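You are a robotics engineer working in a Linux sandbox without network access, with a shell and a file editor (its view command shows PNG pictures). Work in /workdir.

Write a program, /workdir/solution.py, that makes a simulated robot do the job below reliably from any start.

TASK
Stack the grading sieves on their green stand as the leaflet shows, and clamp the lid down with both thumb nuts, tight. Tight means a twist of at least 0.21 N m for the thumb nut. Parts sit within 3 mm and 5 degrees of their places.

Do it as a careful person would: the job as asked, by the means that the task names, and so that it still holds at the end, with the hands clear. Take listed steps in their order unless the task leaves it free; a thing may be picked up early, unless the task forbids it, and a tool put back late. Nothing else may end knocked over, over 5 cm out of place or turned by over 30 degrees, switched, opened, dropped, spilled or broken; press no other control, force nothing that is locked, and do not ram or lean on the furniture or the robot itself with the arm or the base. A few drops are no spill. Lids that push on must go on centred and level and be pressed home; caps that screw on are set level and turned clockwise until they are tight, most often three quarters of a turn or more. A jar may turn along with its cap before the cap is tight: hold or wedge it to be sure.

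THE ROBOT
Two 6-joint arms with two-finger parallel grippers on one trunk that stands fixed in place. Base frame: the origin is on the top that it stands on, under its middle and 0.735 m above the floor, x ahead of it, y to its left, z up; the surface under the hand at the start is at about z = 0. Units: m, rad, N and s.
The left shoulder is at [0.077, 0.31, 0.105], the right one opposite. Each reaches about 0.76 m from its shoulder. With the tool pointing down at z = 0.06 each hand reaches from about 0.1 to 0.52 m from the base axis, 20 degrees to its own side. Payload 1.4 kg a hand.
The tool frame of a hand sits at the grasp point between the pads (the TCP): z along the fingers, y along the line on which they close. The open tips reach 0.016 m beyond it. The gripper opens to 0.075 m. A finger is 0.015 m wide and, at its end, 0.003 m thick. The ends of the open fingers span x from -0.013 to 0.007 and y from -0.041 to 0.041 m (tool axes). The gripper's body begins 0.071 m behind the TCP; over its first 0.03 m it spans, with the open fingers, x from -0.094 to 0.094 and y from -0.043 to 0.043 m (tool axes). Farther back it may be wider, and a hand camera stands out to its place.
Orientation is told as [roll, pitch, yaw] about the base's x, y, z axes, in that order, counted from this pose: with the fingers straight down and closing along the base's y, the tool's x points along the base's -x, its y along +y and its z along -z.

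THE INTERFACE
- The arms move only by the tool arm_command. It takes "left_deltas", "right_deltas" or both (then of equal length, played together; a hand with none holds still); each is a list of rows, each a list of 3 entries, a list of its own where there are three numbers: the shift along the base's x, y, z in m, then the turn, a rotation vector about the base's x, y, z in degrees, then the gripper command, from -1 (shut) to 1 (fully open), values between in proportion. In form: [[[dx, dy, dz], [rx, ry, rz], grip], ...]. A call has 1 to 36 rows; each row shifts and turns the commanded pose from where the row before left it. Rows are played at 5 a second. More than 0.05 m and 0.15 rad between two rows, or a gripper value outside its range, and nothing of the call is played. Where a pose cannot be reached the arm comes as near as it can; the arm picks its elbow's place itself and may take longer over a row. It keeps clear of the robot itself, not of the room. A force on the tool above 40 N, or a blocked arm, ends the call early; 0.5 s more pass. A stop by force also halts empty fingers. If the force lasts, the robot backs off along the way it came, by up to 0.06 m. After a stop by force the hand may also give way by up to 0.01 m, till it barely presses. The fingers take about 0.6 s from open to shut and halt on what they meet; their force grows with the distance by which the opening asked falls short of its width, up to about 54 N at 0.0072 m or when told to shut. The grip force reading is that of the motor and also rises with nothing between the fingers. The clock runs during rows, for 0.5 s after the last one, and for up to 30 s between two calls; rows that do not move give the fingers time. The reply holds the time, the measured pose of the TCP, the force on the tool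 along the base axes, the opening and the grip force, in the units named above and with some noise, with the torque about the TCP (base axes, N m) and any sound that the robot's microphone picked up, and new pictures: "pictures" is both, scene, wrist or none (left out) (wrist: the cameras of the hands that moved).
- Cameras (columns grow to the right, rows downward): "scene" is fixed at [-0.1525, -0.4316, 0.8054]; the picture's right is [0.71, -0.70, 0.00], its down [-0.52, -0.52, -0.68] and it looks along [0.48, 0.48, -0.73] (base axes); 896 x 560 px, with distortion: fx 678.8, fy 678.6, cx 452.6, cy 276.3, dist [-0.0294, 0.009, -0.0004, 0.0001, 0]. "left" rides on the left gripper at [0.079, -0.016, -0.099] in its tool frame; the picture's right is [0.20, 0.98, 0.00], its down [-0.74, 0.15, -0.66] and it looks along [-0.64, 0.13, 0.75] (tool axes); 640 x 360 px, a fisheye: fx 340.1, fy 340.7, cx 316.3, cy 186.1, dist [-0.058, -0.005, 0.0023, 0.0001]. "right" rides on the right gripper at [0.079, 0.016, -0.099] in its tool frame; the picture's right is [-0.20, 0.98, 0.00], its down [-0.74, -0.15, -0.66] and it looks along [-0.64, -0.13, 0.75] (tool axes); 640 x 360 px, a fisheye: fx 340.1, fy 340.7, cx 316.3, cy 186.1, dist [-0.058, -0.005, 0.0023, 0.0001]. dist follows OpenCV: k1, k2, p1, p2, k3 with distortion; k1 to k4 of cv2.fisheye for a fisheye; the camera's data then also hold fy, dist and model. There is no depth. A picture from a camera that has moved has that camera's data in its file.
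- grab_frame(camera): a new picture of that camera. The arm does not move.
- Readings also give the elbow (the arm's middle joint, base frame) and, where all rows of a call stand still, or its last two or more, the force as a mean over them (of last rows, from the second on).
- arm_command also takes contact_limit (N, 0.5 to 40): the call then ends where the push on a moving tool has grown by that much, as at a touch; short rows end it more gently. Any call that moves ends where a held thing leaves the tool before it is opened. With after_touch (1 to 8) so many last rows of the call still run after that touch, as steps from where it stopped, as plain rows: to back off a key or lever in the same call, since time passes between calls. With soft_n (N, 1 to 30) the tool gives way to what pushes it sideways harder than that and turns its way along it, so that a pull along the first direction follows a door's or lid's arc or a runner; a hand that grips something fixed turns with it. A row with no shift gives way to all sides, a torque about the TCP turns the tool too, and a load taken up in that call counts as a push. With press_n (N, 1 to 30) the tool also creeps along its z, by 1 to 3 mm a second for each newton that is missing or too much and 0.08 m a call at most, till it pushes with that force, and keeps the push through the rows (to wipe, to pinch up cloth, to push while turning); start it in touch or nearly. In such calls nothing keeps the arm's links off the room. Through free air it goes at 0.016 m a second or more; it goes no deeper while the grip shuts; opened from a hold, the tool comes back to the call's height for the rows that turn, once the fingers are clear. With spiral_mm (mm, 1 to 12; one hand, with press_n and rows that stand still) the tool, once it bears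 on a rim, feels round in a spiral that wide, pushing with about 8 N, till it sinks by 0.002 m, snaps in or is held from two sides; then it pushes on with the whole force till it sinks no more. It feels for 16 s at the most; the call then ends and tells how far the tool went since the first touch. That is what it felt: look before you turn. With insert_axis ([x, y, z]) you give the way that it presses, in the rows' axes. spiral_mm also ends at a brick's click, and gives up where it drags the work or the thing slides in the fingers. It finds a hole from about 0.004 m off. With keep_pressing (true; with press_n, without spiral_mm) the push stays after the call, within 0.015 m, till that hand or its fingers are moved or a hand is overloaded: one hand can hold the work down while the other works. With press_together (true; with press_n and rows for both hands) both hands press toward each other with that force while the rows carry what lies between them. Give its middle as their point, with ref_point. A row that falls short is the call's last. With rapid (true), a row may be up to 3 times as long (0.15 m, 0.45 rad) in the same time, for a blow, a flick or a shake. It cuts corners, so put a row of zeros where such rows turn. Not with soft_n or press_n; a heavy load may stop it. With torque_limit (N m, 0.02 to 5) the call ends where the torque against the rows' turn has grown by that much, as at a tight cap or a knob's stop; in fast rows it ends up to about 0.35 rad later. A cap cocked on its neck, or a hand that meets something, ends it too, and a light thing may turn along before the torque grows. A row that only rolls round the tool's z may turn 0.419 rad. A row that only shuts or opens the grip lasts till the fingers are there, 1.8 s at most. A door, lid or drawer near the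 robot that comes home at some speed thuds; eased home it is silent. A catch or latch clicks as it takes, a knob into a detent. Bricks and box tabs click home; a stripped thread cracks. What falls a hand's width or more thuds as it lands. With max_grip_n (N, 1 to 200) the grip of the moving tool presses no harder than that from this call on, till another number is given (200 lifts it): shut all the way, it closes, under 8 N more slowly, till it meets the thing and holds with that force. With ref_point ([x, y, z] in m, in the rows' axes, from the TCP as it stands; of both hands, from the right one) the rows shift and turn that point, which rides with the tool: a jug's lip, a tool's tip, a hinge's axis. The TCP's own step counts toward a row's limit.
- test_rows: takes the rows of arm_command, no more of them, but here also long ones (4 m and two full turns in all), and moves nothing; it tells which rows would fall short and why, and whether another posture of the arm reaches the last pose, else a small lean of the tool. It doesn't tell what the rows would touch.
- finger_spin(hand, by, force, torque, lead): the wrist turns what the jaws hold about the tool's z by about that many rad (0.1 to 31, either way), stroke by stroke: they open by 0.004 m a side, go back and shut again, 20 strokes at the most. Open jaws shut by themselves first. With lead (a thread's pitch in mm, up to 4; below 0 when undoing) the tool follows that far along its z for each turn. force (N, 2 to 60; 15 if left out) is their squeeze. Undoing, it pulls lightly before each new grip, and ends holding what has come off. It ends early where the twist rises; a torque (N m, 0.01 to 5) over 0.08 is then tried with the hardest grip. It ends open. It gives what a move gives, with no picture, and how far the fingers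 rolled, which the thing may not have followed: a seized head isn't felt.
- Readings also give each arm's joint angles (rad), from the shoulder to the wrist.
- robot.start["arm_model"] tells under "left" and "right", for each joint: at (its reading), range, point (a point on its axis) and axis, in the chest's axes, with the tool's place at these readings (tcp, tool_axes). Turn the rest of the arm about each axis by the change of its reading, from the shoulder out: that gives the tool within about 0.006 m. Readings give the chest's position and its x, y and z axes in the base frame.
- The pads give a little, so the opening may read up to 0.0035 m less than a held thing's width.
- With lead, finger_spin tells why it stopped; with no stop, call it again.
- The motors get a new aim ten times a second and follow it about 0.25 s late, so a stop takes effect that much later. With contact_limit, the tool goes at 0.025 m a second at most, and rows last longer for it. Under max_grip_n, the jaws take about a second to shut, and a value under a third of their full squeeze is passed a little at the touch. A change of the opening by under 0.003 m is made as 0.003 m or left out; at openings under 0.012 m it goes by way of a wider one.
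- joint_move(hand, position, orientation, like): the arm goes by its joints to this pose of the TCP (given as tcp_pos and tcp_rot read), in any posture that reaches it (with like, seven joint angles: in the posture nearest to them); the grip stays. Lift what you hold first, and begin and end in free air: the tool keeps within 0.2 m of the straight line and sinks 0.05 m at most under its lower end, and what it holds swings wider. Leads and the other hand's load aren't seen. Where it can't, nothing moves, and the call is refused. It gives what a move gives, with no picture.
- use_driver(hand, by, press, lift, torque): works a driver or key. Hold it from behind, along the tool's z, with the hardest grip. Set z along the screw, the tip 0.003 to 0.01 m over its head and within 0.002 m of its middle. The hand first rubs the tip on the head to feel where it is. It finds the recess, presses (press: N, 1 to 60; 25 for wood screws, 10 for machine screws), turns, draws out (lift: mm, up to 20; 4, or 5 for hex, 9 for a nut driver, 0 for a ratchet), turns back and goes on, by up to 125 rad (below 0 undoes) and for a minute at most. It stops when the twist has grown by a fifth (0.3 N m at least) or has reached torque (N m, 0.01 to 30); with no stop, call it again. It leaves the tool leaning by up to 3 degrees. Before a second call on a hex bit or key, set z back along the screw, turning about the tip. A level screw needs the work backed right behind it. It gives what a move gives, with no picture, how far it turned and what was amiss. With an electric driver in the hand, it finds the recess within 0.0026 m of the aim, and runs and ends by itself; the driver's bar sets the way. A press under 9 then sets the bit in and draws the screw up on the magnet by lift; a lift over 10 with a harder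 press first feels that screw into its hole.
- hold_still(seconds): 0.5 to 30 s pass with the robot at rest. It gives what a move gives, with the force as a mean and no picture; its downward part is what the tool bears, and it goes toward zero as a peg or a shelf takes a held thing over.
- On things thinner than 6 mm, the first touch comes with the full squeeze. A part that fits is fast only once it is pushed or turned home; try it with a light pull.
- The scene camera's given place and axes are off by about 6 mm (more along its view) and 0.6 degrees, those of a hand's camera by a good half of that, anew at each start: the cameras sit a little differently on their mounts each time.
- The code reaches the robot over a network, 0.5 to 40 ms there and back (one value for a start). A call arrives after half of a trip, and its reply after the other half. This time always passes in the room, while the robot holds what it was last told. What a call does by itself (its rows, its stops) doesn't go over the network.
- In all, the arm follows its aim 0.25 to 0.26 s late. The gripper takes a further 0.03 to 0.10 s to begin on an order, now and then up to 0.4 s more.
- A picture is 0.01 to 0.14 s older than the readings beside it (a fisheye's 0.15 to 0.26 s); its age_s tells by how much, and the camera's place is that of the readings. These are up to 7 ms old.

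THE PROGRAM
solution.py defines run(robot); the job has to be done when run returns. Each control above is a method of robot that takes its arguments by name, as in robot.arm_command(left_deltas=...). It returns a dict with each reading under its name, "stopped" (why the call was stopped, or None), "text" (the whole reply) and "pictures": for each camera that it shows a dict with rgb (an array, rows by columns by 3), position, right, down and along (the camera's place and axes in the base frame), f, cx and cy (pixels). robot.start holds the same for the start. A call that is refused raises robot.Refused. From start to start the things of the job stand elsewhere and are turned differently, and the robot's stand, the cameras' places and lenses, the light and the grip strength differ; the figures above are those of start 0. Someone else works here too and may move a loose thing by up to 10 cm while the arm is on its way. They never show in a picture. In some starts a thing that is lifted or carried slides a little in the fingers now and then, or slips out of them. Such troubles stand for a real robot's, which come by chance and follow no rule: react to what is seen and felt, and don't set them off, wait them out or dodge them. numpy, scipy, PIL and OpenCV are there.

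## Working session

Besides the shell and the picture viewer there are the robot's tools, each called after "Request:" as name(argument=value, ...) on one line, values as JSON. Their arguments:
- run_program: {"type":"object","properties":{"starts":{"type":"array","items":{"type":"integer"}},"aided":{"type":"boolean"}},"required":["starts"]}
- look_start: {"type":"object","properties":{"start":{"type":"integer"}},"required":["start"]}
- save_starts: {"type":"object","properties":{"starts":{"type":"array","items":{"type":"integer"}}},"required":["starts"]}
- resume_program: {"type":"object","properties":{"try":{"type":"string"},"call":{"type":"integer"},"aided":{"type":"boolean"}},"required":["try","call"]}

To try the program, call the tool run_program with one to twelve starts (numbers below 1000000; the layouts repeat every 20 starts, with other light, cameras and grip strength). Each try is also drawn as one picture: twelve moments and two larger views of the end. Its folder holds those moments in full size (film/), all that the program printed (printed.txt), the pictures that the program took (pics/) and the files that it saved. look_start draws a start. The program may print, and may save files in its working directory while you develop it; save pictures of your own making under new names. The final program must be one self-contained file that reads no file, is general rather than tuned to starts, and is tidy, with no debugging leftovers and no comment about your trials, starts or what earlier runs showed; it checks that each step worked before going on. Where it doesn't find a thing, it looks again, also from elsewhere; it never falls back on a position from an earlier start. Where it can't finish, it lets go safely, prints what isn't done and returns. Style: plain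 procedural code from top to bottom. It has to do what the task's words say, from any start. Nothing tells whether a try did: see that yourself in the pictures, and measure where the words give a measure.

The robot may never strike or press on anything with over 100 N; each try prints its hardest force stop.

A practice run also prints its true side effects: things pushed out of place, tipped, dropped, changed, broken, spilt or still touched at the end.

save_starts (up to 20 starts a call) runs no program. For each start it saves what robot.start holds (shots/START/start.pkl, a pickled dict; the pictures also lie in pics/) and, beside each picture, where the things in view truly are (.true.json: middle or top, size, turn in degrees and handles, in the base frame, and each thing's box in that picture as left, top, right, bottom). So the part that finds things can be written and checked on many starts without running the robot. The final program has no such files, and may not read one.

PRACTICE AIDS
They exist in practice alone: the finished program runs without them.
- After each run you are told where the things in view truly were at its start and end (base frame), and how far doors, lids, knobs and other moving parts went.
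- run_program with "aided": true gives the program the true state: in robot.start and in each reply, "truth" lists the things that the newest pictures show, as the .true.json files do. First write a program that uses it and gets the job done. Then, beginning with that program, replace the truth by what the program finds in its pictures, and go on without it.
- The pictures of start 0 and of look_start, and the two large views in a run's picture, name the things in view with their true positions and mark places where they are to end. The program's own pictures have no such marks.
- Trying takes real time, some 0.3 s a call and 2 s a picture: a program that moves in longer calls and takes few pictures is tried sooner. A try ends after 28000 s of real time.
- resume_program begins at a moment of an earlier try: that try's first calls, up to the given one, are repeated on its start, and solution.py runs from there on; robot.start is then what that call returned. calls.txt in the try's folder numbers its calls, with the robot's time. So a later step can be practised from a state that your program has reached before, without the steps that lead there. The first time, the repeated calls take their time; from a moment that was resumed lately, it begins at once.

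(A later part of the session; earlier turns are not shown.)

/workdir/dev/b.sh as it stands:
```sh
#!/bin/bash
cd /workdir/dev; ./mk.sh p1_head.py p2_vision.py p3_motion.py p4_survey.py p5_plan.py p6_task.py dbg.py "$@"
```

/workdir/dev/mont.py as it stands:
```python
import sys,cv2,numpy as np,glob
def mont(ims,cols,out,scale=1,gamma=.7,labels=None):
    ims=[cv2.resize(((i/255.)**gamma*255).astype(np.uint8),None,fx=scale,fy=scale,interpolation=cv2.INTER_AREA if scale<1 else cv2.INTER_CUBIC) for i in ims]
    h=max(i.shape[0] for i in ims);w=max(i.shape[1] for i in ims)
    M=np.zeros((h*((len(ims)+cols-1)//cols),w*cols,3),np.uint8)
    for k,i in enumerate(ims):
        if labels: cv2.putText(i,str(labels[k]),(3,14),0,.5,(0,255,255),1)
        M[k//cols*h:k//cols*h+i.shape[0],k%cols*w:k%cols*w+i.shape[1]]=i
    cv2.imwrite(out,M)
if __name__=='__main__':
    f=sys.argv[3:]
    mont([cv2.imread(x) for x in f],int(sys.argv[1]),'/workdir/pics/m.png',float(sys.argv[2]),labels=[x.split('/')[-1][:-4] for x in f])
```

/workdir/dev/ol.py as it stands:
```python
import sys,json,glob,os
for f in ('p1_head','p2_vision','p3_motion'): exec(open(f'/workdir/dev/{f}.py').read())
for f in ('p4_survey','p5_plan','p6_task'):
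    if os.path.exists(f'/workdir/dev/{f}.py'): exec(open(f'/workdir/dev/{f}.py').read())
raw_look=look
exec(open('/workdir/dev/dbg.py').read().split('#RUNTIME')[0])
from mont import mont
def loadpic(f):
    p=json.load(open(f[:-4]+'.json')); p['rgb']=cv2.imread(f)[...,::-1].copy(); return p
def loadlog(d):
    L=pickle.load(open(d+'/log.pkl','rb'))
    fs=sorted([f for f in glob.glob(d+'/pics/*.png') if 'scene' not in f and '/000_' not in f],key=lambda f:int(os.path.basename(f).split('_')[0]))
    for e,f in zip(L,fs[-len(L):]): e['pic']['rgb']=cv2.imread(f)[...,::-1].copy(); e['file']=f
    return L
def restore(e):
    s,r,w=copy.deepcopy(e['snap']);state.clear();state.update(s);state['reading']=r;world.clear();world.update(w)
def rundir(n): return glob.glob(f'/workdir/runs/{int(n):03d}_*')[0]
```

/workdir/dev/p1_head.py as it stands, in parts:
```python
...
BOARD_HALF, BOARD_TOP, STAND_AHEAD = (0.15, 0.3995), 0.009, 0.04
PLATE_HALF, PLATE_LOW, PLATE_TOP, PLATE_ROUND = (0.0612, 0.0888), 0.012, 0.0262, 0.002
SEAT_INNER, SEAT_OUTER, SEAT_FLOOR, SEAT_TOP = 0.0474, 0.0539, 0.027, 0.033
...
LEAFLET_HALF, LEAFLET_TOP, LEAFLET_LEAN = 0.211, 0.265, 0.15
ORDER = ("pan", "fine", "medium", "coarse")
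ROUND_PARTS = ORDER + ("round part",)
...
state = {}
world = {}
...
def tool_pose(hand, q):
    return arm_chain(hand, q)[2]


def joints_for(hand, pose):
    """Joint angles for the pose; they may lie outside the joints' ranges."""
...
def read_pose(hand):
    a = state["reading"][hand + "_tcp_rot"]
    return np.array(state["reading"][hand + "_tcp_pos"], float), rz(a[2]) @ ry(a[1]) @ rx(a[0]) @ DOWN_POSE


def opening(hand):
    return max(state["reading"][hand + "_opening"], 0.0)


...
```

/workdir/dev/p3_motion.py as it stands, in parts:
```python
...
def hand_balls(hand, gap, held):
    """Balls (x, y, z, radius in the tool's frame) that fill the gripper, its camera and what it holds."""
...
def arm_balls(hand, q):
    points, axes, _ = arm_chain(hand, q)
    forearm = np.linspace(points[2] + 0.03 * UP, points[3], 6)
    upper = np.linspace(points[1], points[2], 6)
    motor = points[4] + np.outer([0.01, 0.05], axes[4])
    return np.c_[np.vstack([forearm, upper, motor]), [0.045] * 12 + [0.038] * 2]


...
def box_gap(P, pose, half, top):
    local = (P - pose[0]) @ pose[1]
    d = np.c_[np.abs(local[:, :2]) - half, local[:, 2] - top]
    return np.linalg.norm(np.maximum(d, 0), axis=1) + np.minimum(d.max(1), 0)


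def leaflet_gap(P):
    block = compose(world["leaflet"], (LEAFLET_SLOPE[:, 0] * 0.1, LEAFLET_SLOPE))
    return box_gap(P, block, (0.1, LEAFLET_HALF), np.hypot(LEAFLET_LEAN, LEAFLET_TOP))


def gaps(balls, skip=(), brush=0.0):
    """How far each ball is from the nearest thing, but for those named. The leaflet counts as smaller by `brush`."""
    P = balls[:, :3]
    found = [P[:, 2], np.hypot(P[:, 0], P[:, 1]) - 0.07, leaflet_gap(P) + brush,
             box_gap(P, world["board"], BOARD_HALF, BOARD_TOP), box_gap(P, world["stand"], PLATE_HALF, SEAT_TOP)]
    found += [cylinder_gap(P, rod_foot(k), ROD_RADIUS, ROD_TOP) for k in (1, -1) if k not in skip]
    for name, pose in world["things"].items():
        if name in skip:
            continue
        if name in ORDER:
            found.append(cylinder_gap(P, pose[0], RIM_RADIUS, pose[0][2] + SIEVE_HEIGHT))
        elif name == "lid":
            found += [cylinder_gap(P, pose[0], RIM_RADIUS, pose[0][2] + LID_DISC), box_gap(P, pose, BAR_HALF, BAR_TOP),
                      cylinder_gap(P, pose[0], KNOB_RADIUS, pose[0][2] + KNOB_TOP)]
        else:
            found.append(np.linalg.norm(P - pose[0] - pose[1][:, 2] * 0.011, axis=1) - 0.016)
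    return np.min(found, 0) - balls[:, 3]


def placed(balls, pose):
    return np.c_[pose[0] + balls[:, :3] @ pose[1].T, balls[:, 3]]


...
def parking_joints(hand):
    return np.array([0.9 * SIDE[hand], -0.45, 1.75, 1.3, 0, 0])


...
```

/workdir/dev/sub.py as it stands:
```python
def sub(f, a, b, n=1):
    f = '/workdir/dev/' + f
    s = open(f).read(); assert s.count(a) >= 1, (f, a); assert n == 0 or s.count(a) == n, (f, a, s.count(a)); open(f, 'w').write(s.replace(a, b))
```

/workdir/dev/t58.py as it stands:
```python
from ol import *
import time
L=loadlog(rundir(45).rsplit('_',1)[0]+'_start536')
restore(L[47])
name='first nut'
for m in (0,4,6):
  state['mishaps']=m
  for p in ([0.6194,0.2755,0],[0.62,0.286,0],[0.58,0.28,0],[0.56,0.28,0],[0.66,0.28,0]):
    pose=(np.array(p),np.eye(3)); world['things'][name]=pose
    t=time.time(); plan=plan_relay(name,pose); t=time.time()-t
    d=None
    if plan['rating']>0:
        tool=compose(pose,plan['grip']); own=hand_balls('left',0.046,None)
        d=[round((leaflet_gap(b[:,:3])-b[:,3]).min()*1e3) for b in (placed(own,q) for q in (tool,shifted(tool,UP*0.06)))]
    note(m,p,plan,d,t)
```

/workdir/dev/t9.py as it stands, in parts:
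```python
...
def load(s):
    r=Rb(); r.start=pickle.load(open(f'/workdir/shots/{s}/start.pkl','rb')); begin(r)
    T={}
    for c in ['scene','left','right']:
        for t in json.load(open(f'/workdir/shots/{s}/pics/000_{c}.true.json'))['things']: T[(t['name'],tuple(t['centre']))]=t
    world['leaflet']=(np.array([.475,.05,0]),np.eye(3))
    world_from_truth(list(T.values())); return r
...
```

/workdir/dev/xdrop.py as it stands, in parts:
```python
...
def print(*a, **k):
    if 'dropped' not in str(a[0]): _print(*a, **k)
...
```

View /workdir/pics/m.png

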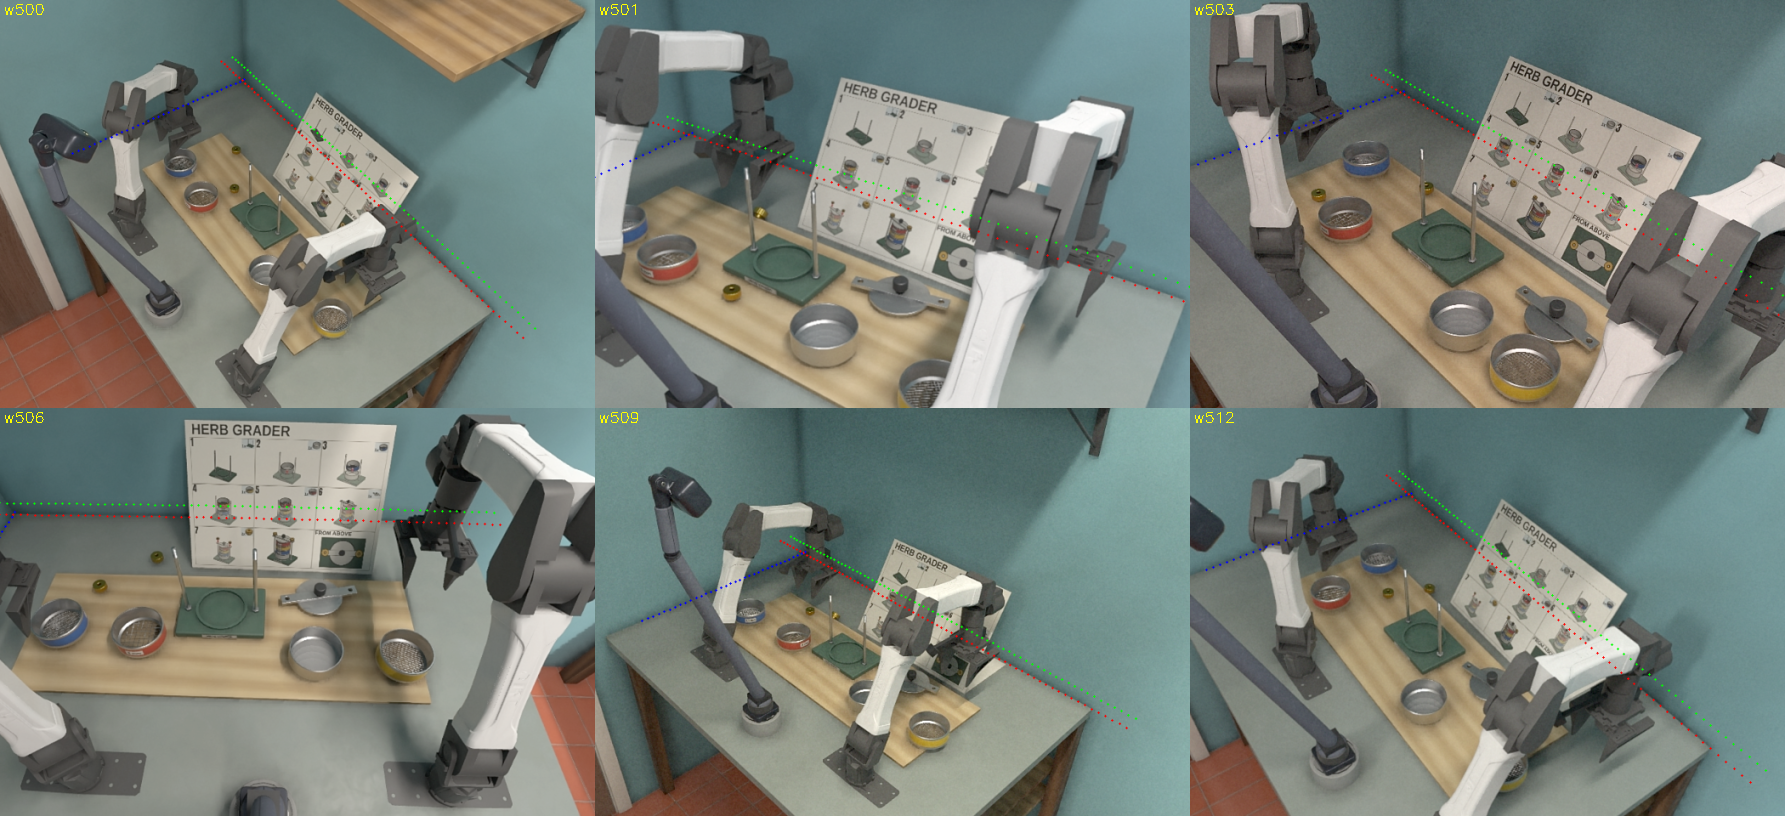

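```bash
cd /workdir/dev; cat > t60.py <<'E'
from ol import *
for turn in (0,0.6,-0.6):
    q=parking_joints('left')+[turn,0,0,0,0,0]; pose=tool_pose('left',q)
    b=np.vstack([placed(hand_balls('left',0.075,None),pose),arm_balls('left',q)])
    print(turn,pose[0],'ymax',(b[:,1]+b[:,3]).max(),'xmax',(b[:,0]+b[:,3]).max())
worst=[]
for d in sorted(glob.glob('/workdir/runs/04[456]_*')):
    L=pickle.load(open(d+'/log.pkl','rb')); m=[]
    for e in L:
        restore(e); h=e['hand']; q=joints_for(h,read_pose(h))
        b=np.vstack([placed(hand_balls(h,opening(h),state['held'][h]),e['tool']),arm_balls(h,q)])
        loc=(b[:,:3]-world['board'][0])@world['board'][1]
        m.append([(loc[:,0]+b[:,3]).max(),(loc[:,1]+b[:,3]).max()])
    worst.append(np.max(m,0)); print(d[-3:],np.round(worst[-1],3),round(world['board'][0][1],3),end=' | ')
E
python3 t60.py; grep -c grab_frame /dev/null; for d in /workdir/runs/04[0456]_*; do echo -n "$(head -16 $d/calls.txt | grep -c grab) "; done
```

```text
0 [0.1914 0.4656 0.2375] ymax 0.5365082522209504 xmax 0.2647225865890709
0.6 [0.075  0.5108 0.2375] ymax 0.5619363715523462 xmax 0.14051534147488173
-0.6 [0.2619 0.3625 0.2375] ymax 0.43300227001598496 xmax 0.32268997964563934
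520 [0.213 0.38 ] 0.096 | 521 [0.267 0.389] 0.142 | 522 [0.241 0.381] 0.049 | 523 [0.181 0.373] 0.195 | 524 [0.219 0.413] 0.197 | 525 [0.231 0.382] 0.142 | 526 [0.256 0.373] 0.1 | 527 [0.213 0.384] 0.111 | 528 [0.253 0.424] 0.14 | 529 [0.278 0.431] 0.043 | 530 [0.152 0.373] 0.106 | 531 [0.189 0.326] 0.161 | 532 [0.233 0.368] 0.203 | 533 [0.25  0.357] 0.196 | 534 [0.209 0.389] 0.096 | 535 [0.141 0.403] 0.158 | 536 [0.306 0.376] 0.157 | 537 [0.224 0.396] 0.047 | 538 [0.218 0.414] 0.053 | 539 [0.182 0.375] 0.1 | 540 [0.214 0.422] 0.096 | 541 [0.275 0.39 ] 0.152 | 542 [0.257 0.379] 0.048 | 543 [0.178 0.372] 0.189 | 534 [0.212 0.39 ] 0.096 | 535 [0.142 0.403] 0.158 | 536 [0.28 0.39] 0.157 | 0
3 4 5 2 4 3 4 3 5 4 4 3 4 4 4 4 5 4 3 4 4 3 5 5 5 3 4 4 3 4 3 2 5 4 5 
```

```bash
cd /workdir/dev; python3 - <<'E'
from sub import sub
sub('p1_head.py','''ORDER = ("pan", "fine", "medium", "coarse")''','''WALLS = 0.38, 0.6  # from the board's middle to the wall behind it and to the one on its left
ORDER = ("pan", "fine", "medium", "coarse")''')
sub('p3_motion.py','''    P = balls[:, :3]
    found = [P[:, 2], np.hypot(P[:, 0], P[:, 1]) - 0.07, leaflet_gap(P) + brush,
             box_gap(P, world["board"], BOARD_HALF, BOARD_TOP), box_gap(P, world["stand"], PLATE_HALF, SEAT_TOP)]
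''','''    P, board = balls[:, :3], world["board"]
    found = [P[:, 2], (WALLS - (P - board[0]) @ board[1][:, :2]).min(1), np.hypot(P[:, 0], P[:, 1]) - 0.07,
             leaflet_gap(P) + brush, box_gap(P, board, BOARD_HALF, BOARD_TOP), box_gap(P, world["stand"], PLATE_HALF, SEAT_TOP)]
''')
E
python3 t58.py | cut -c1-150 | sed -n '6,10p'; ./b.sh
```

```text
   4 [0.6194, 0.2755, 0] {rating: 1.03, hand: left, grip: [-3.7  6.3 18.7]<yaw 120 tilt 140>, pose: [262.2 255.8   9.7]<yaw 138 tilt 5>} [-2, -2] 0.68
   4 [0.62, 0.286, 0] {rating: 1.01, hand: left, grip: [-3.7  6.3 18.7]<yaw 120 tilt 140>, pose: [291.7 298.    9.7]<yaw -1 tilt 5>} [8, 8] 0.45
   4 [0.58, 0.28, 0] {rating: 1.25, hand: left, grip: [-2.1  3.7 21.2]<yaw -60 tilt 140>, pose: [292.4 257.    9. ]<yaw -10 tilt 0>} [2, 13] 1.21
   4 [0.56, 0.28, 0] {rating: 1.25, hand: left, grip: [-1.6  6.  20.1]<yaw 105 tilt 150>, pose: [292.4 257.    9. ]<yaw 125 tilt 0>} [10, 22] 1.08
   4 [0.66, 0.28, 0] {rating: 1.04, hand: left, grip: [-4.3  0.  21.2]<yaw -0 tilt 140>, pose: [292.4 257.    9. ]<yaw -70 tilt 0>} [-30, -30] 1.43
```

Request:
run_program(starts=[544,545,546,547,548,549,550,551,552,553,554,555])

```text
start 544: the program ran to its end; ended at 745 s after 504 calls; force stops 0; side effects: none; picture: runs/049_start544/film.png
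truly, at the start (base frame, m): catch pan middle [0.231, 0.026, 0.03], turned -90.0 degrees; fine sieve middle [0.324, 0.563, 0.03], turned 55.0 degrees; medium sieve middle [0.257, -0.203, 0.03], turned 117.0 degrees; coarse sieve middle [0.231, 0.366, 0.03], turned -90.0 degrees; clamp lid middle [0.391, -0.009, 0.03], turned -78.0 degrees; thumb nut middle [0.439, 0.486, 0.018], turned 94.0 degrees; thumb nut middle [0.384, 0.324, 0.018], turned -34.0 degrees; sieve work board middle [0.301, 0.196, 0.005], turned -90.0 degrees; sieve stand middle [0.341, 0.196, 0.101], turned -90.0 degrees; sieve leaflet middle [0.57, 0.048, 0.133], turned -90.0 degrees
truly, at the end (base frame, m): catch pan middle [0.342, 0.196, 0.048], turned -123.0 degrees; fine sieve middle [0.341, 0.197, 0.082], turned -16.0 degrees; medium sieve middle [0.341, 0.197, 0.116], turned 163.0 degrees; coarse sieve middle [0.341, 0.197, 0.15], turned -162.0 degrees; clamp lid middle [0.341, 0.197, 0.183], turned -90.0 degrees; thumb nut middle [0.341, 0.126, 0.189], turned -71.0 degrees; thumb nut middle [0.341, 0.266, 0.189], turned -8.0 degrees; sieve work board middle [0.301, 0.196, 0.005], turned -90.0 degrees; sieve stand middle [0.341, 0.196, 0.101], turned -90.0 degrees
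c421 The grader is stacked and both nuts are tight.
c421 ! calls 421 looks 81 real 881 s

start 545: the program ran to its end; ended at 842 s after 556 calls; force stops 0; side effects: none; picture: runs/049_start545/film.png
truly, at the start (base frame, m): catch pan middle [0.231, -0.024, 0.03], turned -90.0 degrees; fine sieve middle [0.387, 0.463, 0.03], turned -170.0 degrees; medium sieve middle [0.21, -0.208, 0.03], turned 111.0 degrees; coarse sieve middle [0.231, 0.316, 0.03], turned -90.0 degrees; clamp lid middle [0.391, -0.059, 0.03], turned -78.0 degrees; thumb nut middle [0.342, 0.347, 0.018], turned -168.0 degrees; thumb nut middle [0.435, 0.198, 0.018], turned 103.0 degrees; sieve stand middle [0.341, 0.146, 0.101], turned -90.0 degrees; sieve work board middle [0.301, 0.146, 0.005], turned -90.0 degrees; sieve leaflet middle [0.574, 0.03, 0.133], turned -91.0 degrees
truly, at the end (base frame, m): catch pan middle [0.342, 0.146, 0.048], turned -78.0 degrees; fine sieve middle [0.342, 0.145, 0.082], turned 127.0 degrees; medium sieve middle [0.342, 0.145, 0.116], turned 170.0 degrees; coarse sieve middle [0.342, 0.146, 0.15], turned -87.0 degrees; clamp lid middle [0.341, 0.146, 0.183], turned -90.0 degrees; thumb nut middle [0.341, 0.076, 0.189], turned 61.0 degrees; thumb nut middle [0.342, 0.216, 0.189], turned -85.0 degrees; sieve work board middle [0.301, 0.146, 0.005], turned -90.0 degrees; sieve stand middle [0.341, 0.146, 0.101], turned -90.0 degrees
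c288 Trying again: the left arm did not get there (stopped in row 5 (left hand): the held thing left the tool; the commanded pose is now the measured one).
c463 The grader is stacked and both nuts are tight.
c463 ! calls 463 looks 90 real 992 s

start 546: the program ran to its end; ended at 775 s after 536 calls; force stops 0; side effects: none; picture: runs/049_start546/film.png
truly, at the start (base frame, m): catch pan middle [0.287, -0.092, 0.03], turned 74.0 degrees; fine sieve middle [0.341, 0.42, 0.03], turned 40.0 degrees; medium sieve middle [0.287, -0.261, 0.03], turned 64.0 degrees; coarse sieve middle [0.324, 0.253, 0.03], turned -89.0 degrees; clamp lid middle [0.441, -0.109, 0.03], turned -78.0 degrees; thumb nut middle [0.453, 0.373, 0.018], turned 72.0 degrees; thumb nut middle [0.556, 0.266, 0.009], turned 62.0 degrees; sieve leaflet middle [0.625, -0.032, 0.133], turned -91.0 degrees; sieve work board middle [0.351, 0.096, 0.005], turned -90.0 degrees; sieve stand middle [0.391, 0.096, 0.101], turned -90.0 degrees
truly, at the end (base frame, m): catch pan middle [0.392, 0.095, 0.048], turned 105.0 degrees; fine sieve middle [0.393, 0.096, 0.082], turned -23.0 degrees; medium sieve middle [0.393, 0.095, 0.116], turned 167.0 degrees; coarse sieve middle [0.392, 0.096, 0.15], turned -71.0 degrees; clamp lid middle [0.391, 0.096, 0.183], turned -91.0 degrees; thumb nut middle [0.391, 0.026, 0.189], turned -49.0 degrees; thumb nut middle [0.391, 0.166, 0.189], turned 67.0 degrees
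c456 The grader is stacked and both nuts are tight.
c456 ! calls 456 looks 79 real 913 s

start 547: the program ran to its end; ended at 1093 s after 833 calls; force stops 0; side effects: none; picture: runs/049_start547/film.png
truly, at the start (base frame, m): catch pan middle [0.305, -0.083, 0.03], turned 88.0 degrees; fine sieve middle [0.382, 0.432, 0.03], turned 178.0 degrees; medium sieve middle [0.262, -0.253, 0.03], turned 156.0 degrees; coarse sieve middle [0.317, 0.292, 0.03], turned -65.0 degrees; clamp lid middle [0.441, -0.109, 0.03], turned -78.0 degrees; thumb nut middle [0.294, 0.121, 0.018], turned -29.0 degrees; thumb nut middle [0.509, 0.239, 0.013], turned 118.0 degrees; sieve stand middle [0.391, 0.096, 0.101], turned -90.0 degrees; sieve work board middle [0.351, 0.096, 0.005], turned -90.0 degrees; sieve leaflet middle [0.621, -0.008, 0.133], turned -89.0 degrees
truly, at the end (base frame, m): catch pan middle [0.392, 0.095, 0.048], turned 108.0 degrees; fine sieve middle [0.392, 0.095, 0.082], turned 116.0 degrees; medium sieve middle [0.392, 0.095, 0.116], turned -100.0 degrees; coarse sieve middle [0.392, 0.096, 0.15], turned -126.0 degrees; clamp lid middle [0.391, 0.096, 0.183], turned -90.0 degrees; thumb nut middle [0.391, 0.026, 0.189], turned 158.0 degrees; thumb nut middle [0.392, 0.166, 0.189], turned 65.0 degrees
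c336 Trying again: the first nut does not go into its place.
c717 The grader is stacked and both nuts are tight.
c717 ! calls 717 looks 115 real 1375 s

start 548: the program ran to its end; ended at 857 s after 580 calls; force stops 0; side effects: none; picture: runs/049_start548/film.png
truly, at the start (base frame, m): catch pan middle [0.236, -0.057, 0.03], turned -76.0 degrees; fine sieve middle [0.338, 0.513, 0.03], turned -154.0 degrees; medium sieve middle [0.298, -0.253, 0.03], turned 52.0 degrees; coarse sieve middle [0.231, 0.316, 0.03], turned -90.0 degrees; clamp lid middle [0.391, -0.059, 0.03], turned -78.0 degrees; thumb nut middle [0.429, 0.375, 0.018], turned -8.0 degrees; thumb nut middle [0.495, 0.291, 0.009], turned -93.0 degrees; sieve leaflet middle [0.569, 0.046, 0.133], turned -89.0 degrees; sieve stand middle [0.341, 0.146, 0.101], turned -90.0 degrees; sieve work board middle [0.301, 0.146, 0.005], turned -90.0 degrees
truly, at the end (base frame, m): catch pan middle [0.342, 0.145, 0.048], turned -85.0 degrees; fine sieve middle [0.342, 0.145, 0.082], turned 121.0 degrees; medium sieve middle [0.343, 0.146, 0.116], turned 99.0 degrees; coarse sieve middle [0.342, 0.146, 0.15], turned -163.0 degrees; clamp lid middle [0.342, 0.145, 0.183], turned -90.0 degrees; thumb nut middle [0.341, 0.076, 0.189], turned 65.0 degrees; thumb nut middle [0.341, 0.216, 0.189], turned -50.0 degrees; sieve work board middle [0.301, 0.146, 0.005], turned -90.0 degrees; sieve stand middle [0.341, 0.146, 0.101], turned -90.0 degrees
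c215 Trying again: the left arm did not get there (stopped in row 6 (left hand): the held thing left the tool; the commanded pose is now the measured one).
c488 The grader is stacked and both nuts are tight.
c488 ! calls 488 looks 90 real 1009 s

start 549: the program ran to its end; ended at 957 s after 640 calls; force stops 0; side effects: none; picture: runs/049_start549/film.png
truly, at the start (base frame, m): catch pan middle [0.245, -0.137, 0.03], turned 170.0 degrees; fine sieve middle [0.256, 0.41, 0.03], turned -31.0 degrees; medium sieve middle [0.269, -0.329, 0.03], turned 86.0 degrees; coarse sieve middle [0.274, 0.208, 0.03], turned 2.0 degrees; clamp lid middle [0.391, -0.159, 0.03], turned -78.0 degrees; thumb nut middle [0.412, 0.297, 0.018], turned 96.0 degrees; thumb nut middle [0.459, 0.231, 0.013], turned -23.0 degrees; sieve stand middle [0.341, 0.046, 0.101], turned -90.0 degrees; sieve leaflet middle [0.566, -0.074, 0.133], turned -90.0 degrees; sieve work board middle [0.301, 0.046, 0.005], turned -90.0 degrees
truly, at the end (base frame, m): catch pan middle [0.342, 0.046, 0.048], turned -129.0 degrees; fine sieve middle [0.343, 0.045, 0.082], turned 140.0 degrees; medium sieve middle [0.342, 0.046, 0.116], turned -142.0 degrees; coarse sieve middle [0.342, 0.046, 0.15], turned 21.0 degrees; clamp lid middle [0.341, 0.045, 0.183], turned -90.0 degrees; thumb nut middle [0.341, -0.024, 0.189], turned -81.0 degrees; thumb nut middle [0.341, 0.116, 0.189], turned -106.0 degrees
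c544 The grader is stacked and both nuts are tight.
c544 ! calls 544 looks 94 real 1110 s

start 550: the program ran to its end; ended at 817 s after 556 calls; force stops 0; side effects: none; picture: runs/049_start550/film.png
truly, at the start (base frame, m): catch pan middle [0.281, -0.074, 0.03], turned -90.0 degrees; fine sieve middle [0.413, 0.415, 0.03], turned -88.0 degrees; medium sieve middle [0.286, -0.203, 0.03], turned -74.0 degrees; coarse sieve middle [0.281, 0.266, 0.03], turned -90.0 degrees; clamp lid middle [0.441, -0.109, 0.03], turned -78.0 degrees; thumb nut middle [0.405, 0.308, 0.018], turned 83.0 degrees; thumb nut middle [0.41, 0.217, 0.018], turned -13.0 degrees; sieve stand middle [0.391, 0.096, 0.101], turned -90.0 degrees; sieve work board middle [0.351, 0.096, 0.005], turned -90.0 degrees; sieve leaflet middle [0.617, -0.04, 0.133], turned -90.0 degrees
truly, at the end (base frame, m): catch pan middle [0.391, 0.096, 0.048], turned -64.0 degrees; fine sieve middle [0.391, 0.096, 0.082], turned -150.0 degrees; medium sieve middle [0.391, 0.096, 0.116], turned -65.0 degrees; coarse sieve middle [0.392, 0.096, 0.15], turned -161.0 degrees; clamp lid middle [0.391, 0.097, 0.183], turned -90.0 degrees; thumb nut middle [0.391, 0.026, 0.189], turned -55.0 degrees; thumb nut middle [0.392, 0.166, 0.189], turned 95.0 degrees
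c474 The grader is stacked and both nuts are tight.
c474 ! calls 474 looks 81 real 983 s

start 551: the program ran to its end; ended at 1731 s after 802 calls; force stops 0; side effects: none; picture: runs/049_start551/film.png
truly, at the start (base frame, m): catch pan middle [0.244, -0.027, 0.03], turned 85.0 degrees; fine sieve middle [0.443, 0.373, 0.03], turned -96.0 degrees; medium sieve middle [0.263, -0.223, 0.03], turned -174.0 degrees; coarse sieve middle [0.231, 0.316, 0.03], turned -90.0 degrees; clamp lid middle [0.391, -0.059, 0.03], turned -78.0 degrees; thumb nut middle [0.313, 0.306, 0.018], turned -169.0 degrees; thumb nut middle [0.386, 0.28, 0.018], turned -5.0 degrees; sieve stand middle [0.341, 0.146, 0.101], turned -90.0 degrees; sieve work board middle [0.301, 0.146, 0.005], turned -90.0 degrees; sieve leaflet middle [0.573, 0.044, 0.133], turned -90.0 degrees
truly, at the end (base frame, m): catch pan middle [0.341, 0.146, 0.048], turned 118.0 degrees; fine sieve middle [0.341, 0.147, 0.082], turned -147.0 degrees; medium sieve middle [0.341, 0.148, 0.116], turned -114.0 degrees; coarse sieve middle [0.34, 0.148, 0.15], turned -161.0 degrees; clamp lid middle [0.331, 0.147, 0.2], turned -89.0 degrees; thumb nut middle [0.313, 0.306, 0.018], turned -169.0 degrees; sieve work board middle [0.301, 0.146, 0.005], turned -90.0 degrees; sieve stand middle [0.341, 0.146, 0.101], turned -90.0 degrees
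c181 Trying again: the left arm did not get there (stopped in row 2 (left hand): the held thing left the tool; the commanded pose is now the measured one).
c203 Trying again: the lid is not where it was.
c224 Trying again: the lid is not where it was.
c243 Trying again: the lid is not where it was.
c284 Trying again: the lid is nowhere to be seen.
c328 Trying again: the lid is nowhere to be seen.
c376 Trying again: the lid is nowhere to be seen.
c419 Trying again: the lid is nowhere to be seen.
c464 Trying again: the lid is nowhere to be seen.
c508 Trying again: the lid is nowhere to be seen.
c550 Trying again: the lid is nowhere to be seen.
c559 Trying again: the lid is not where it was.
c603 Stopped because the lid is nowhere to be seen. Not done: stack the lid, clamp the lid with both nuts.
c603 ! calls 603 looks 185 real 1510 s

start 552: the program ran to its end; ended at 804 s after 552 calls; force stops 0; side effects: none; picture: runs/049_start552/film.png
truly, at the start (base frame, m): catch pan middle [0.231, 0.026, 0.03], turned -90.0 degrees; fine sieve middle [0.404, 0.519, 0.03], turned 138.0 degrees; medium sieve middle [0.269, -0.202, 0.03], turned -63.0 degrees; coarse sieve middle [0.229, 0.466, 0.03], turned 75.0 degrees; clamp lid middle [0.391, -0.009, 0.03], turned -78.0 degrees; thumb nut middle [0.358, 0.394, 0.018], turned 2.0 degrees; thumb nut middle [0.461, 0.355, 0.01], turned 28.0 degrees; sieve work board middle [0.301, 0.196, 0.005], turned -90.0 degrees; sieve stand middle [0.341, 0.196, 0.101], turned -90.0 degrees; sieve leaflet middle [0.573, 0.075, 0.133], turned -91.0 degrees
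truly, at the end (base frame, m): catch pan middle [0.342, 0.196, 0.048], turned -61.0 degrees; fine sieve middle [0.343, 0.196, 0.082], turned -24.0 degrees; medium sieve middle [0.343, 0.196, 0.116], turned -15.0 degrees; coarse sieve middle [0.342, 0.196, 0.15], turned -38.0 degrees; clamp lid middle [0.341, 0.196, 0.183], turned -90.0 degrees; thumb nut middle [0.341, 0.126, 0.189], turned -113.0 degrees; thumb nut middle [0.342, 0.266, 0.189], turned 49.0 degrees; sieve work board middle [0.301, 0.196, 0.005], turned -90.0 degrees; sieve stand middle [0.341, 0.196, 0.101], turned -90.0 degrees
c471 The grader is stacked and both nuts are tight.
c471 ! calls 471 looks 79 real 999 s

start 553: the program ran to its end; ended at 999 s after 703 calls; force stops 0; side effects: none; picture: runs/049_start553/film.png
truly, at the start (base frame, m): catch pan middle [0.281, 0.026, 0.03], turned -90.0 degrees; fine sieve middle [0.41, 0.505, 0.03], turned 101.0 degrees; medium sieve middle [0.289, -0.17, 0.03], turned -122.0 degrees; coarse sieve middle [0.347, 0.354, 0.03], turned -88.0 degrees; clamp lid middle [0.441, -0.009, 0.03], turned -78.0 degrees; thumb nut middle [0.294, 0.124, 0.018], turned -121.0 degrees; thumb nut middle [0.518, 0.359, 0.015], turned -91.0 degrees; sieve work board middle [0.351, 0.196, 0.005], turned -90.0 degrees; sieve stand middle [0.391, 0.196, 0.101], turned -90.0 degrees; sieve leaflet middle [0.62, -0.002, 0.133], turned -89.0 degrees
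truly, at the end (base frame, m): catch pan middle [0.392, 0.196, 0.048], turned -71.0 degrees; fine sieve middle [0.392, 0.196, 0.082], turned 16.0 degrees; medium sieve middle [0.391, 0.196, 0.116], turned -68.0 degrees; coarse sieve middle [0.391, 0.197, 0.15], turned -79.0 degrees; clamp lid middle [0.391, 0.196, 0.183], turned -90.0 degrees; thumb nut middle [0.39, 0.126, 0.189], turned 131.0 degrees; thumb nut middle [0.392, 0.266, 0.189], turned 102.0 degrees; sieve work board middle [0.351, 0.196, 0.005], turned -90.0 degrees; sieve stand middle [0.391, 0.196, 0.101], turned -91.0 degrees
c130 Trying again: the medium has slipped.
c597 The grader is stacked and both nuts are tight.
c597 ! calls 597 looks 102 real 1210 s

start 554: the program ran to its end; ended at 892 s after 600 calls; force stops 0; side effects: none; picture: runs/049_start554/film.png
truly, at the start (base frame, m): catch pan middle [0.281, -0.074, 0.03], turned -90.0 degrees; fine sieve middle [0.366, 0.436, 0.03], turned -30.0 degrees; medium sieve middle [0.266, -0.246, 0.03], turned -107.0 degrees; coarse sieve middle [0.281, 0.266, 0.03], turned -90.0 degrees; clamp lid middle [0.441, -0.109, 0.03], turned -78.0 degrees; thumb nut middle [0.366, 0.333, 0.018], turned 51.0 degrees; thumb nut middle [0.497, 0.266, 0.018], turned 80.0 degrees; sieve stand middle [0.391, 0.096, 0.101], turned -90.0 degrees; sieve work board middle [0.351, 0.096, 0.005], turned -90.0 degrees; sieve leaflet middle [0.616, -0.024, 0.133], turned -90.0 degrees
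truly, at the end (base frame, m): catch pan middle [0.393, 0.096, 0.048], turned -72.0 degrees; fine sieve middle [0.392, 0.096, 0.082], turned -103.0 degrees; medium sieve middle [0.392, 0.096, 0.116], turned -6.0 degrees; coarse sieve middle [0.391, 0.096, 0.15], turned -152.0 degrees; clamp lid middle [0.391, 0.096, 0.183], turned -91.0 degrees; thumb nut middle [0.392, 0.166, 0.189], turned 19.0 degrees; thumb nut middle [0.391, 0.026, 0.189], turned 39.0 degrees
c513 The grader is stacked and both nuts are tight.
c513 ! calls 513 looks 86 real 1088 s

start 555: the program ran to its end; ended at 811 s after 547 calls; force stops 0; side effects: none; picture: runs/049_start555/film.png
truly, at the start (base frame, m): catch pan middle [0.231, -0.024, 0.03], turned -90.0 degrees; fine sieve middle [0.396, 0.502, 0.03], turned 169.0 degrees; medium sieve middle [0.236, -0.2, 0.03], turned 171.0 degrees; coarse sieve middle [0.233, 0.332, 0.03], turned 120.0 degrees; clamp lid middle [0.391, -0.059, 0.03], turned -78.0 degrees; thumb nut middle [0.247, 0.438, 0.018], turned 172.0 degrees; thumb nut middle [0.376, 0.301, 0.018], turned -90.0 degrees; sieve leaflet middle [0.574, 0.021, 0.133], turned -91.0 degrees; sieve work board middle [0.301, 0.146, 0.005], turned -90.0 degrees; sieve stand middle [0.341, 0.146, 0.101], turned -90.0 degrees
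truly, at the end (base frame, m): catch pan middle [0.342, 0.146, 0.048], turned -9.0 degrees; fine sieve middle [0.343, 0.146, 0.082], turned 98.0 degrees; medium sieve middle [0.342, 0.146, 0.116], turned -140.0 degrees; coarse sieve middle [0.341, 0.145, 0.15], turned 113.0 degrees; clamp lid middle [0.341, 0.144, 0.183], turned -89.0 degrees; thumb nut middle [0.369, 0.279, 0.018], turned -92.0 degrees; thumb nut middle [0.341, 0.076, 0.191], turned -171.0 degrees; sieve work board middle [0.301, 0.146, 0.005], turned -90.0 degrees; sieve stand middle [0.341, 0.146, 0.101], turned -90.0 degrees
c10 Trying again: the pan is not where it was.
c274 Trying again: the left arm did not get there (stopped in row 6 (left hand): the held thing left the tool; the commanded pose is now the measured one).
c280 Trying again: the second nut is not where it was.
c324 Trying again: the left arm did not get there (stopped in row 4 (left hand): the held thing left the tool; the commanded pose is now the measured one).
c340 Trying again: the left arm did not get there (stopped in row 6 (left hand): the held thing left the tool; the commanded pose is now the measured one).
c379 Trying again: the left arm did not get there (stopped in row 9 (left hand): the held thing left the tool; the commanded pose is now the measured one).
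c385 Trying again: the second nut is not where it was.
c390 Trying again: the second nut is not where it was.
c406 Trying again: the left arm did not get there (stopped in row 6 (left hand): the held thing left the tool; the commanded pose is now the measured one).
c412 Trying again: the second nut is not where it was.
c416 Trying again: the second nut is not where it was.
c421 Trying again: the second nut is not where it was.
c426 Trying again: the second nut is not where it was.
c434 Stopped because the second nut is not where it was. Not done: clamp the lid with both nuts.
c434 ! calls 434 looks 102 real 930 s
```

```bash
cd /workdir; sed -n '/start_nut.*second/,$p' runs/049_start555/trace.txt | grep -v "^     lower\|>> rec\|>> find\|>> look_at\|>> start\|>> study\|>> run_d" | sed -e 's/ok d .* sd [^]]*\]//; s/board:.*\(second nut:\)/\1/; s/Trying again: the left arm did not.*/Trying again (left tool)/; s/rating: //; s/axes.*//' | cut -c1-170 | grep -v "look.*board" | head -90
```

```text
   nut 2 0.88 37 [241.2 433.1   9.1]<yaw -0 tilt 2>
   nut 2 0.90 88 [242.  434.1   8.8]<yaw -0 tilt 2>
   plan second nut {0.91, hand: left, grip: [-1.2 -3.2 21.8]<yaw 70 tilt 146>, 
>> pick c262 t449.3 second nut
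   look58 c265 l  second nut:88/1.00 | second nut [241.4 433.2   9.2] tilt 2.6
   look59 c268 l  second nut:94/0.96 | second nut [241.1 433.    9.5] tilt 2.3
   look60 c273 l  second nut:66/0.97 | second nut [237.4 431.5  66.9] tilt 2.2
   STOP arm_command stopped in row 6 (left hand): the held thing left the tool; the commanded pose is now the measured one
Trying again (left tool)
   nut 178 0.68 43 [278.1 459.1  26.9]<yaw 180 tilt 178>
   nut 178 0.83 95 [280.6 461.6  26.4]<yaw 180 tilt 178>
   plan second nut {-1.19, hand: left, grip: [ 3.2 -1.2 21.8]<yaw 160 tilt 146>, 
   relay second nut {0.80, hand: left, grip: [-1.1  4.1  0.6]<yaw 105 tilt 40>, pose: [267.5 294.6  27.5]<yaw 179 tilt 105>}
>> pick c278 t474.2 second nut
   look62 c280 l  second nut:71/0.96 | second nut [279.6 459.1  28. ] tilt 179.1
   nut 87 0.65 59 [287.7 454.2  22.4]<yaw -142 tilt 87>
Trying again: the second nut is not where it was.
   nut 176 0.85 88 [281.1 462.3  26.8]<yaw 180 tilt 176>
   plan second nut {-1.19, hand: left, grip: [ 3.3 -0.6 21.8]<yaw 170 tilt 146>, 
   relay second nut {0.83, hand: left, grip: [-2.1  3.7  0.6]<yaw 120 tilt 40>, pose: [267.5 294.6  27.5]<yaw -176 tilt 105>}
>> pick c283 t488.0 second nut
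   look64 c285 l  second nut:77/0.96 | second nut [279.9 460.1  27.5] tilt 179.0
   look65 c288 l  second nut:92/0.90 | second nut [280.2 461.2  26.9] tilt 178.4
   look66 c294 l  second nut:69/0.83 | second nut [277.7 459.8  82.1] tilt 179.1
>> put_down c294 t507.1 left
   look67 c297 l  second nut:68/0.85 | second nut [271.4 298.9  85.4] tilt 105.5
        h/miss/sag 10.9/0.7/1.2 7.8/0.4/1.3 4.6/0.2/1.5 1.7/0.4/1.4 0.2/1.1/-0.1 -0.2/1.5/-2.8 -0.4/2.3/-5.6
   nut 89 0.74 83 [273.2 293.2  22.9]<yaw -102 tilt 89>
   plan second nut {0.03, hand: left, grip: [-3.3  0.6 21.8]<yaw -10 tilt 146>, 
   relay second nut {1.09, hand: left, grip: [-8.5 -0.   6.9]<yaw -180 tilt 80>, pose: [240.2 253.2  19.2]<yaw -108 tilt 65>}
>> pick c309 t536.3 second nut
   look69 c311 l  second nut:82/0.89 | second nut [272.2 293.1  22.8] tilt 89.7
   look70 c314 l  second nut:90/0.98 | second nut [272.  293.   23.6] tilt 89.5
   look71 c320 l  second nut:65/0.97 | second nut [270.8 293.5  80.1] tilt 89.0
>> put_down c320 t558.8 left
   look72 c323 l  second nut:65/0.98 | second nut [240.  252.8  75.8] tilt 65.3
   STOP arm_command stopped in row 4 (left hand): the held thing left the tool; the commanded pose is now the measured one
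Trying again (left tool)
   nut 176 0.69 49 [224.4 203.7  26.8]<yaw 180 tilt 176>
   nut 178 0.77 86 [224.5 203.8  27.4]<yaw 180 tilt 178>
   plan second nut {-0.84, hand: left, grip: [ 3.3 -0.6 21.8]<yaw 170 tilt 146>, 
   relay second nut {0.87, hand: left, grip: [ 0.  -4.3  0.6]<yaw -90 tilt 40>, pose: [267.5 294.6  27.5]<yaw -5 tilt 105>}
>> pick c330 t579.2 second nut
   look74 c333 l  second nut:78/0.91 | second nut [225.1 204.3  27.7] tilt 178.9
   look75 c336 l  second nut:92/0.86 | second nut [224.6 203.2  27.4] tilt 178.9
   STOP arm_command stopped in row 6 (left hand): the held thing left the tool; the commanded pose is now the measured one
Trying again (left tool)
   nut 3 0.75 37 [209.8 199.3   9. ]<yaw -0 tilt 3>
   nut 177 0.79 86 [212.5 202.   26.9]<yaw 180 tilt 177>
   plan second nut {-0.78, hand: left, grip: [ 2.6  2.2 21.8]<yaw -140 tilt 146>, 
   relay second nut {0.81, hand: left, grip: [-4.1  1.1  0.6]<yaw 165 tilt 40>, pose: [267.5 294.6  27.5]<yaw -141 tilt 105>}
>> pick c344 t606.9 second nut
   look77 c346 l  second nut:83/0.95 | second nut [213.2 202.4  25.8] tilt 178.5
   look78 c348 l  second nut:92/0.92 | second nut [213.3 202.9  26.1] tilt 178.6
   look79 c354 l  second nut:70/0.81 | second nut [211.2 204.5  83.4] tilt 179.4
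>> put_down c354 t624.7 left
   look80 c356 l  second nut:70/0.83 | second nut [266.6 295.5  86. ] tilt 105.1
        h/miss/sag 11.2/0.9/0.9 8.0/0.6/1.1 4.9/0.4/1.2 2.2/0.0/0.9 0.7/0.3/-0.5 0.3/0.6/-3.2 -0.1/1.9/-5.8
   nut 90 0.79 94 [259.6 294.6  22.9]<yaw -102 tilt 90>
   plan second nut {0.03, hand: left, grip: [-3.3  0.6 21.8]<yaw -10 tilt 146>, 
   relay second nut {1.11, hand: left, grip: [-9.  -0.   8.9]<yaw -180 tilt 90>, pose: [230.8 274.6  17. ]<yaw 54 tilt 55>}
>> pick c368 t650.7 second nut
   look82 c370 l  second nut:89/0.92 | second nut [258.3 296.5  22.8] tilt 89.8
   look83 c373 l  second nut:92/0.93 | second nut [258.3 296.3  23.3] tilt 89.4
   look84 c378 l  second nut:64/0.94 | second nut [256.2 296.5  79.8] tilt 88.4
>> put_down c378 t673.9 left
   STOP arm_command stopped in row 9 (left hand): the held thing left the tool; the commanded pose is now the measured one
   SOUND 379 heard: thud
Trying again (left tool)
   nut 177 0.73 32 [364.7 271.   26.9]<yaw -180 tilt 177>
   nut 174 0.70 88 [365.8 272.9  27.7]<yaw 180 tilt 174>
   plan second nut {-1.39, hand: left, grip: [ 1.7  2.9 21.8]<yaw -120 tilt 146>, 
   relay second nut {0.86, hand: left, grip: [ 0.  -4.3  0.6]<yaw -90 tilt 40>, pose: [267.5 294.6  27.5]<yaw -5 tilt 105>}
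>> pick c383 t686.6 second nut
   look86 c385 l  second nut:69/0.77 | second nut [365.6 272.5  26.7] tilt 176.9
   nut 172 0.45 54 [362.8 285.4  26.5]<yaw -180 tilt 172>
Trying again: the second nut is not where it was.
   nut 176 0.68 33 [365.  271.4  26.9]<yaw -180 tilt 176>
   nut 178 0.67 88 [365.2 273.   27.7]<yaw -180 tilt 178>
   plan second nut {-1.39, hand: left, grip: [ 2.2 -2.6 21.8]<yaw 130 tilt 146>, 
   relay second nut {0.85, hand: left, grip: [-1.1 -4.1  0.6]<yaw -105 tilt 40>, pose: [267.5 294.6  27.5]<yaw -9 tilt 105>}
>> pick c387 t698.9 second nut
   look88 c390 l  second nut:71/0.87 | second nut [364.8 275.2  28.7] tilt 178.3
   nut 83 0.51 61 [351.4 290.5  21.7]<yaw -33 tilt 83>
Trying again: the second nut is not where it was.
   nut 176 0.72 32 [365.  271.4  26.9]<yaw -180 tilt 176>
   nut 176 0.69 87 [365.8 273.4  28.1]<yaw 180 tilt 176>
   plan second nut {-1.37, hand: left, grip: [ 2.6 -2.2 21.8]<yaw 140 tilt 146>, 
   relay second nut {0.89, hand: left, grip: [-4.1 -1.1  0.6]<yaw -165 tilt 40>, pose: [261.5 293.5  27.5]<yaw -19 tilt 105>}
>> pick c392 t711.1 second nut
```

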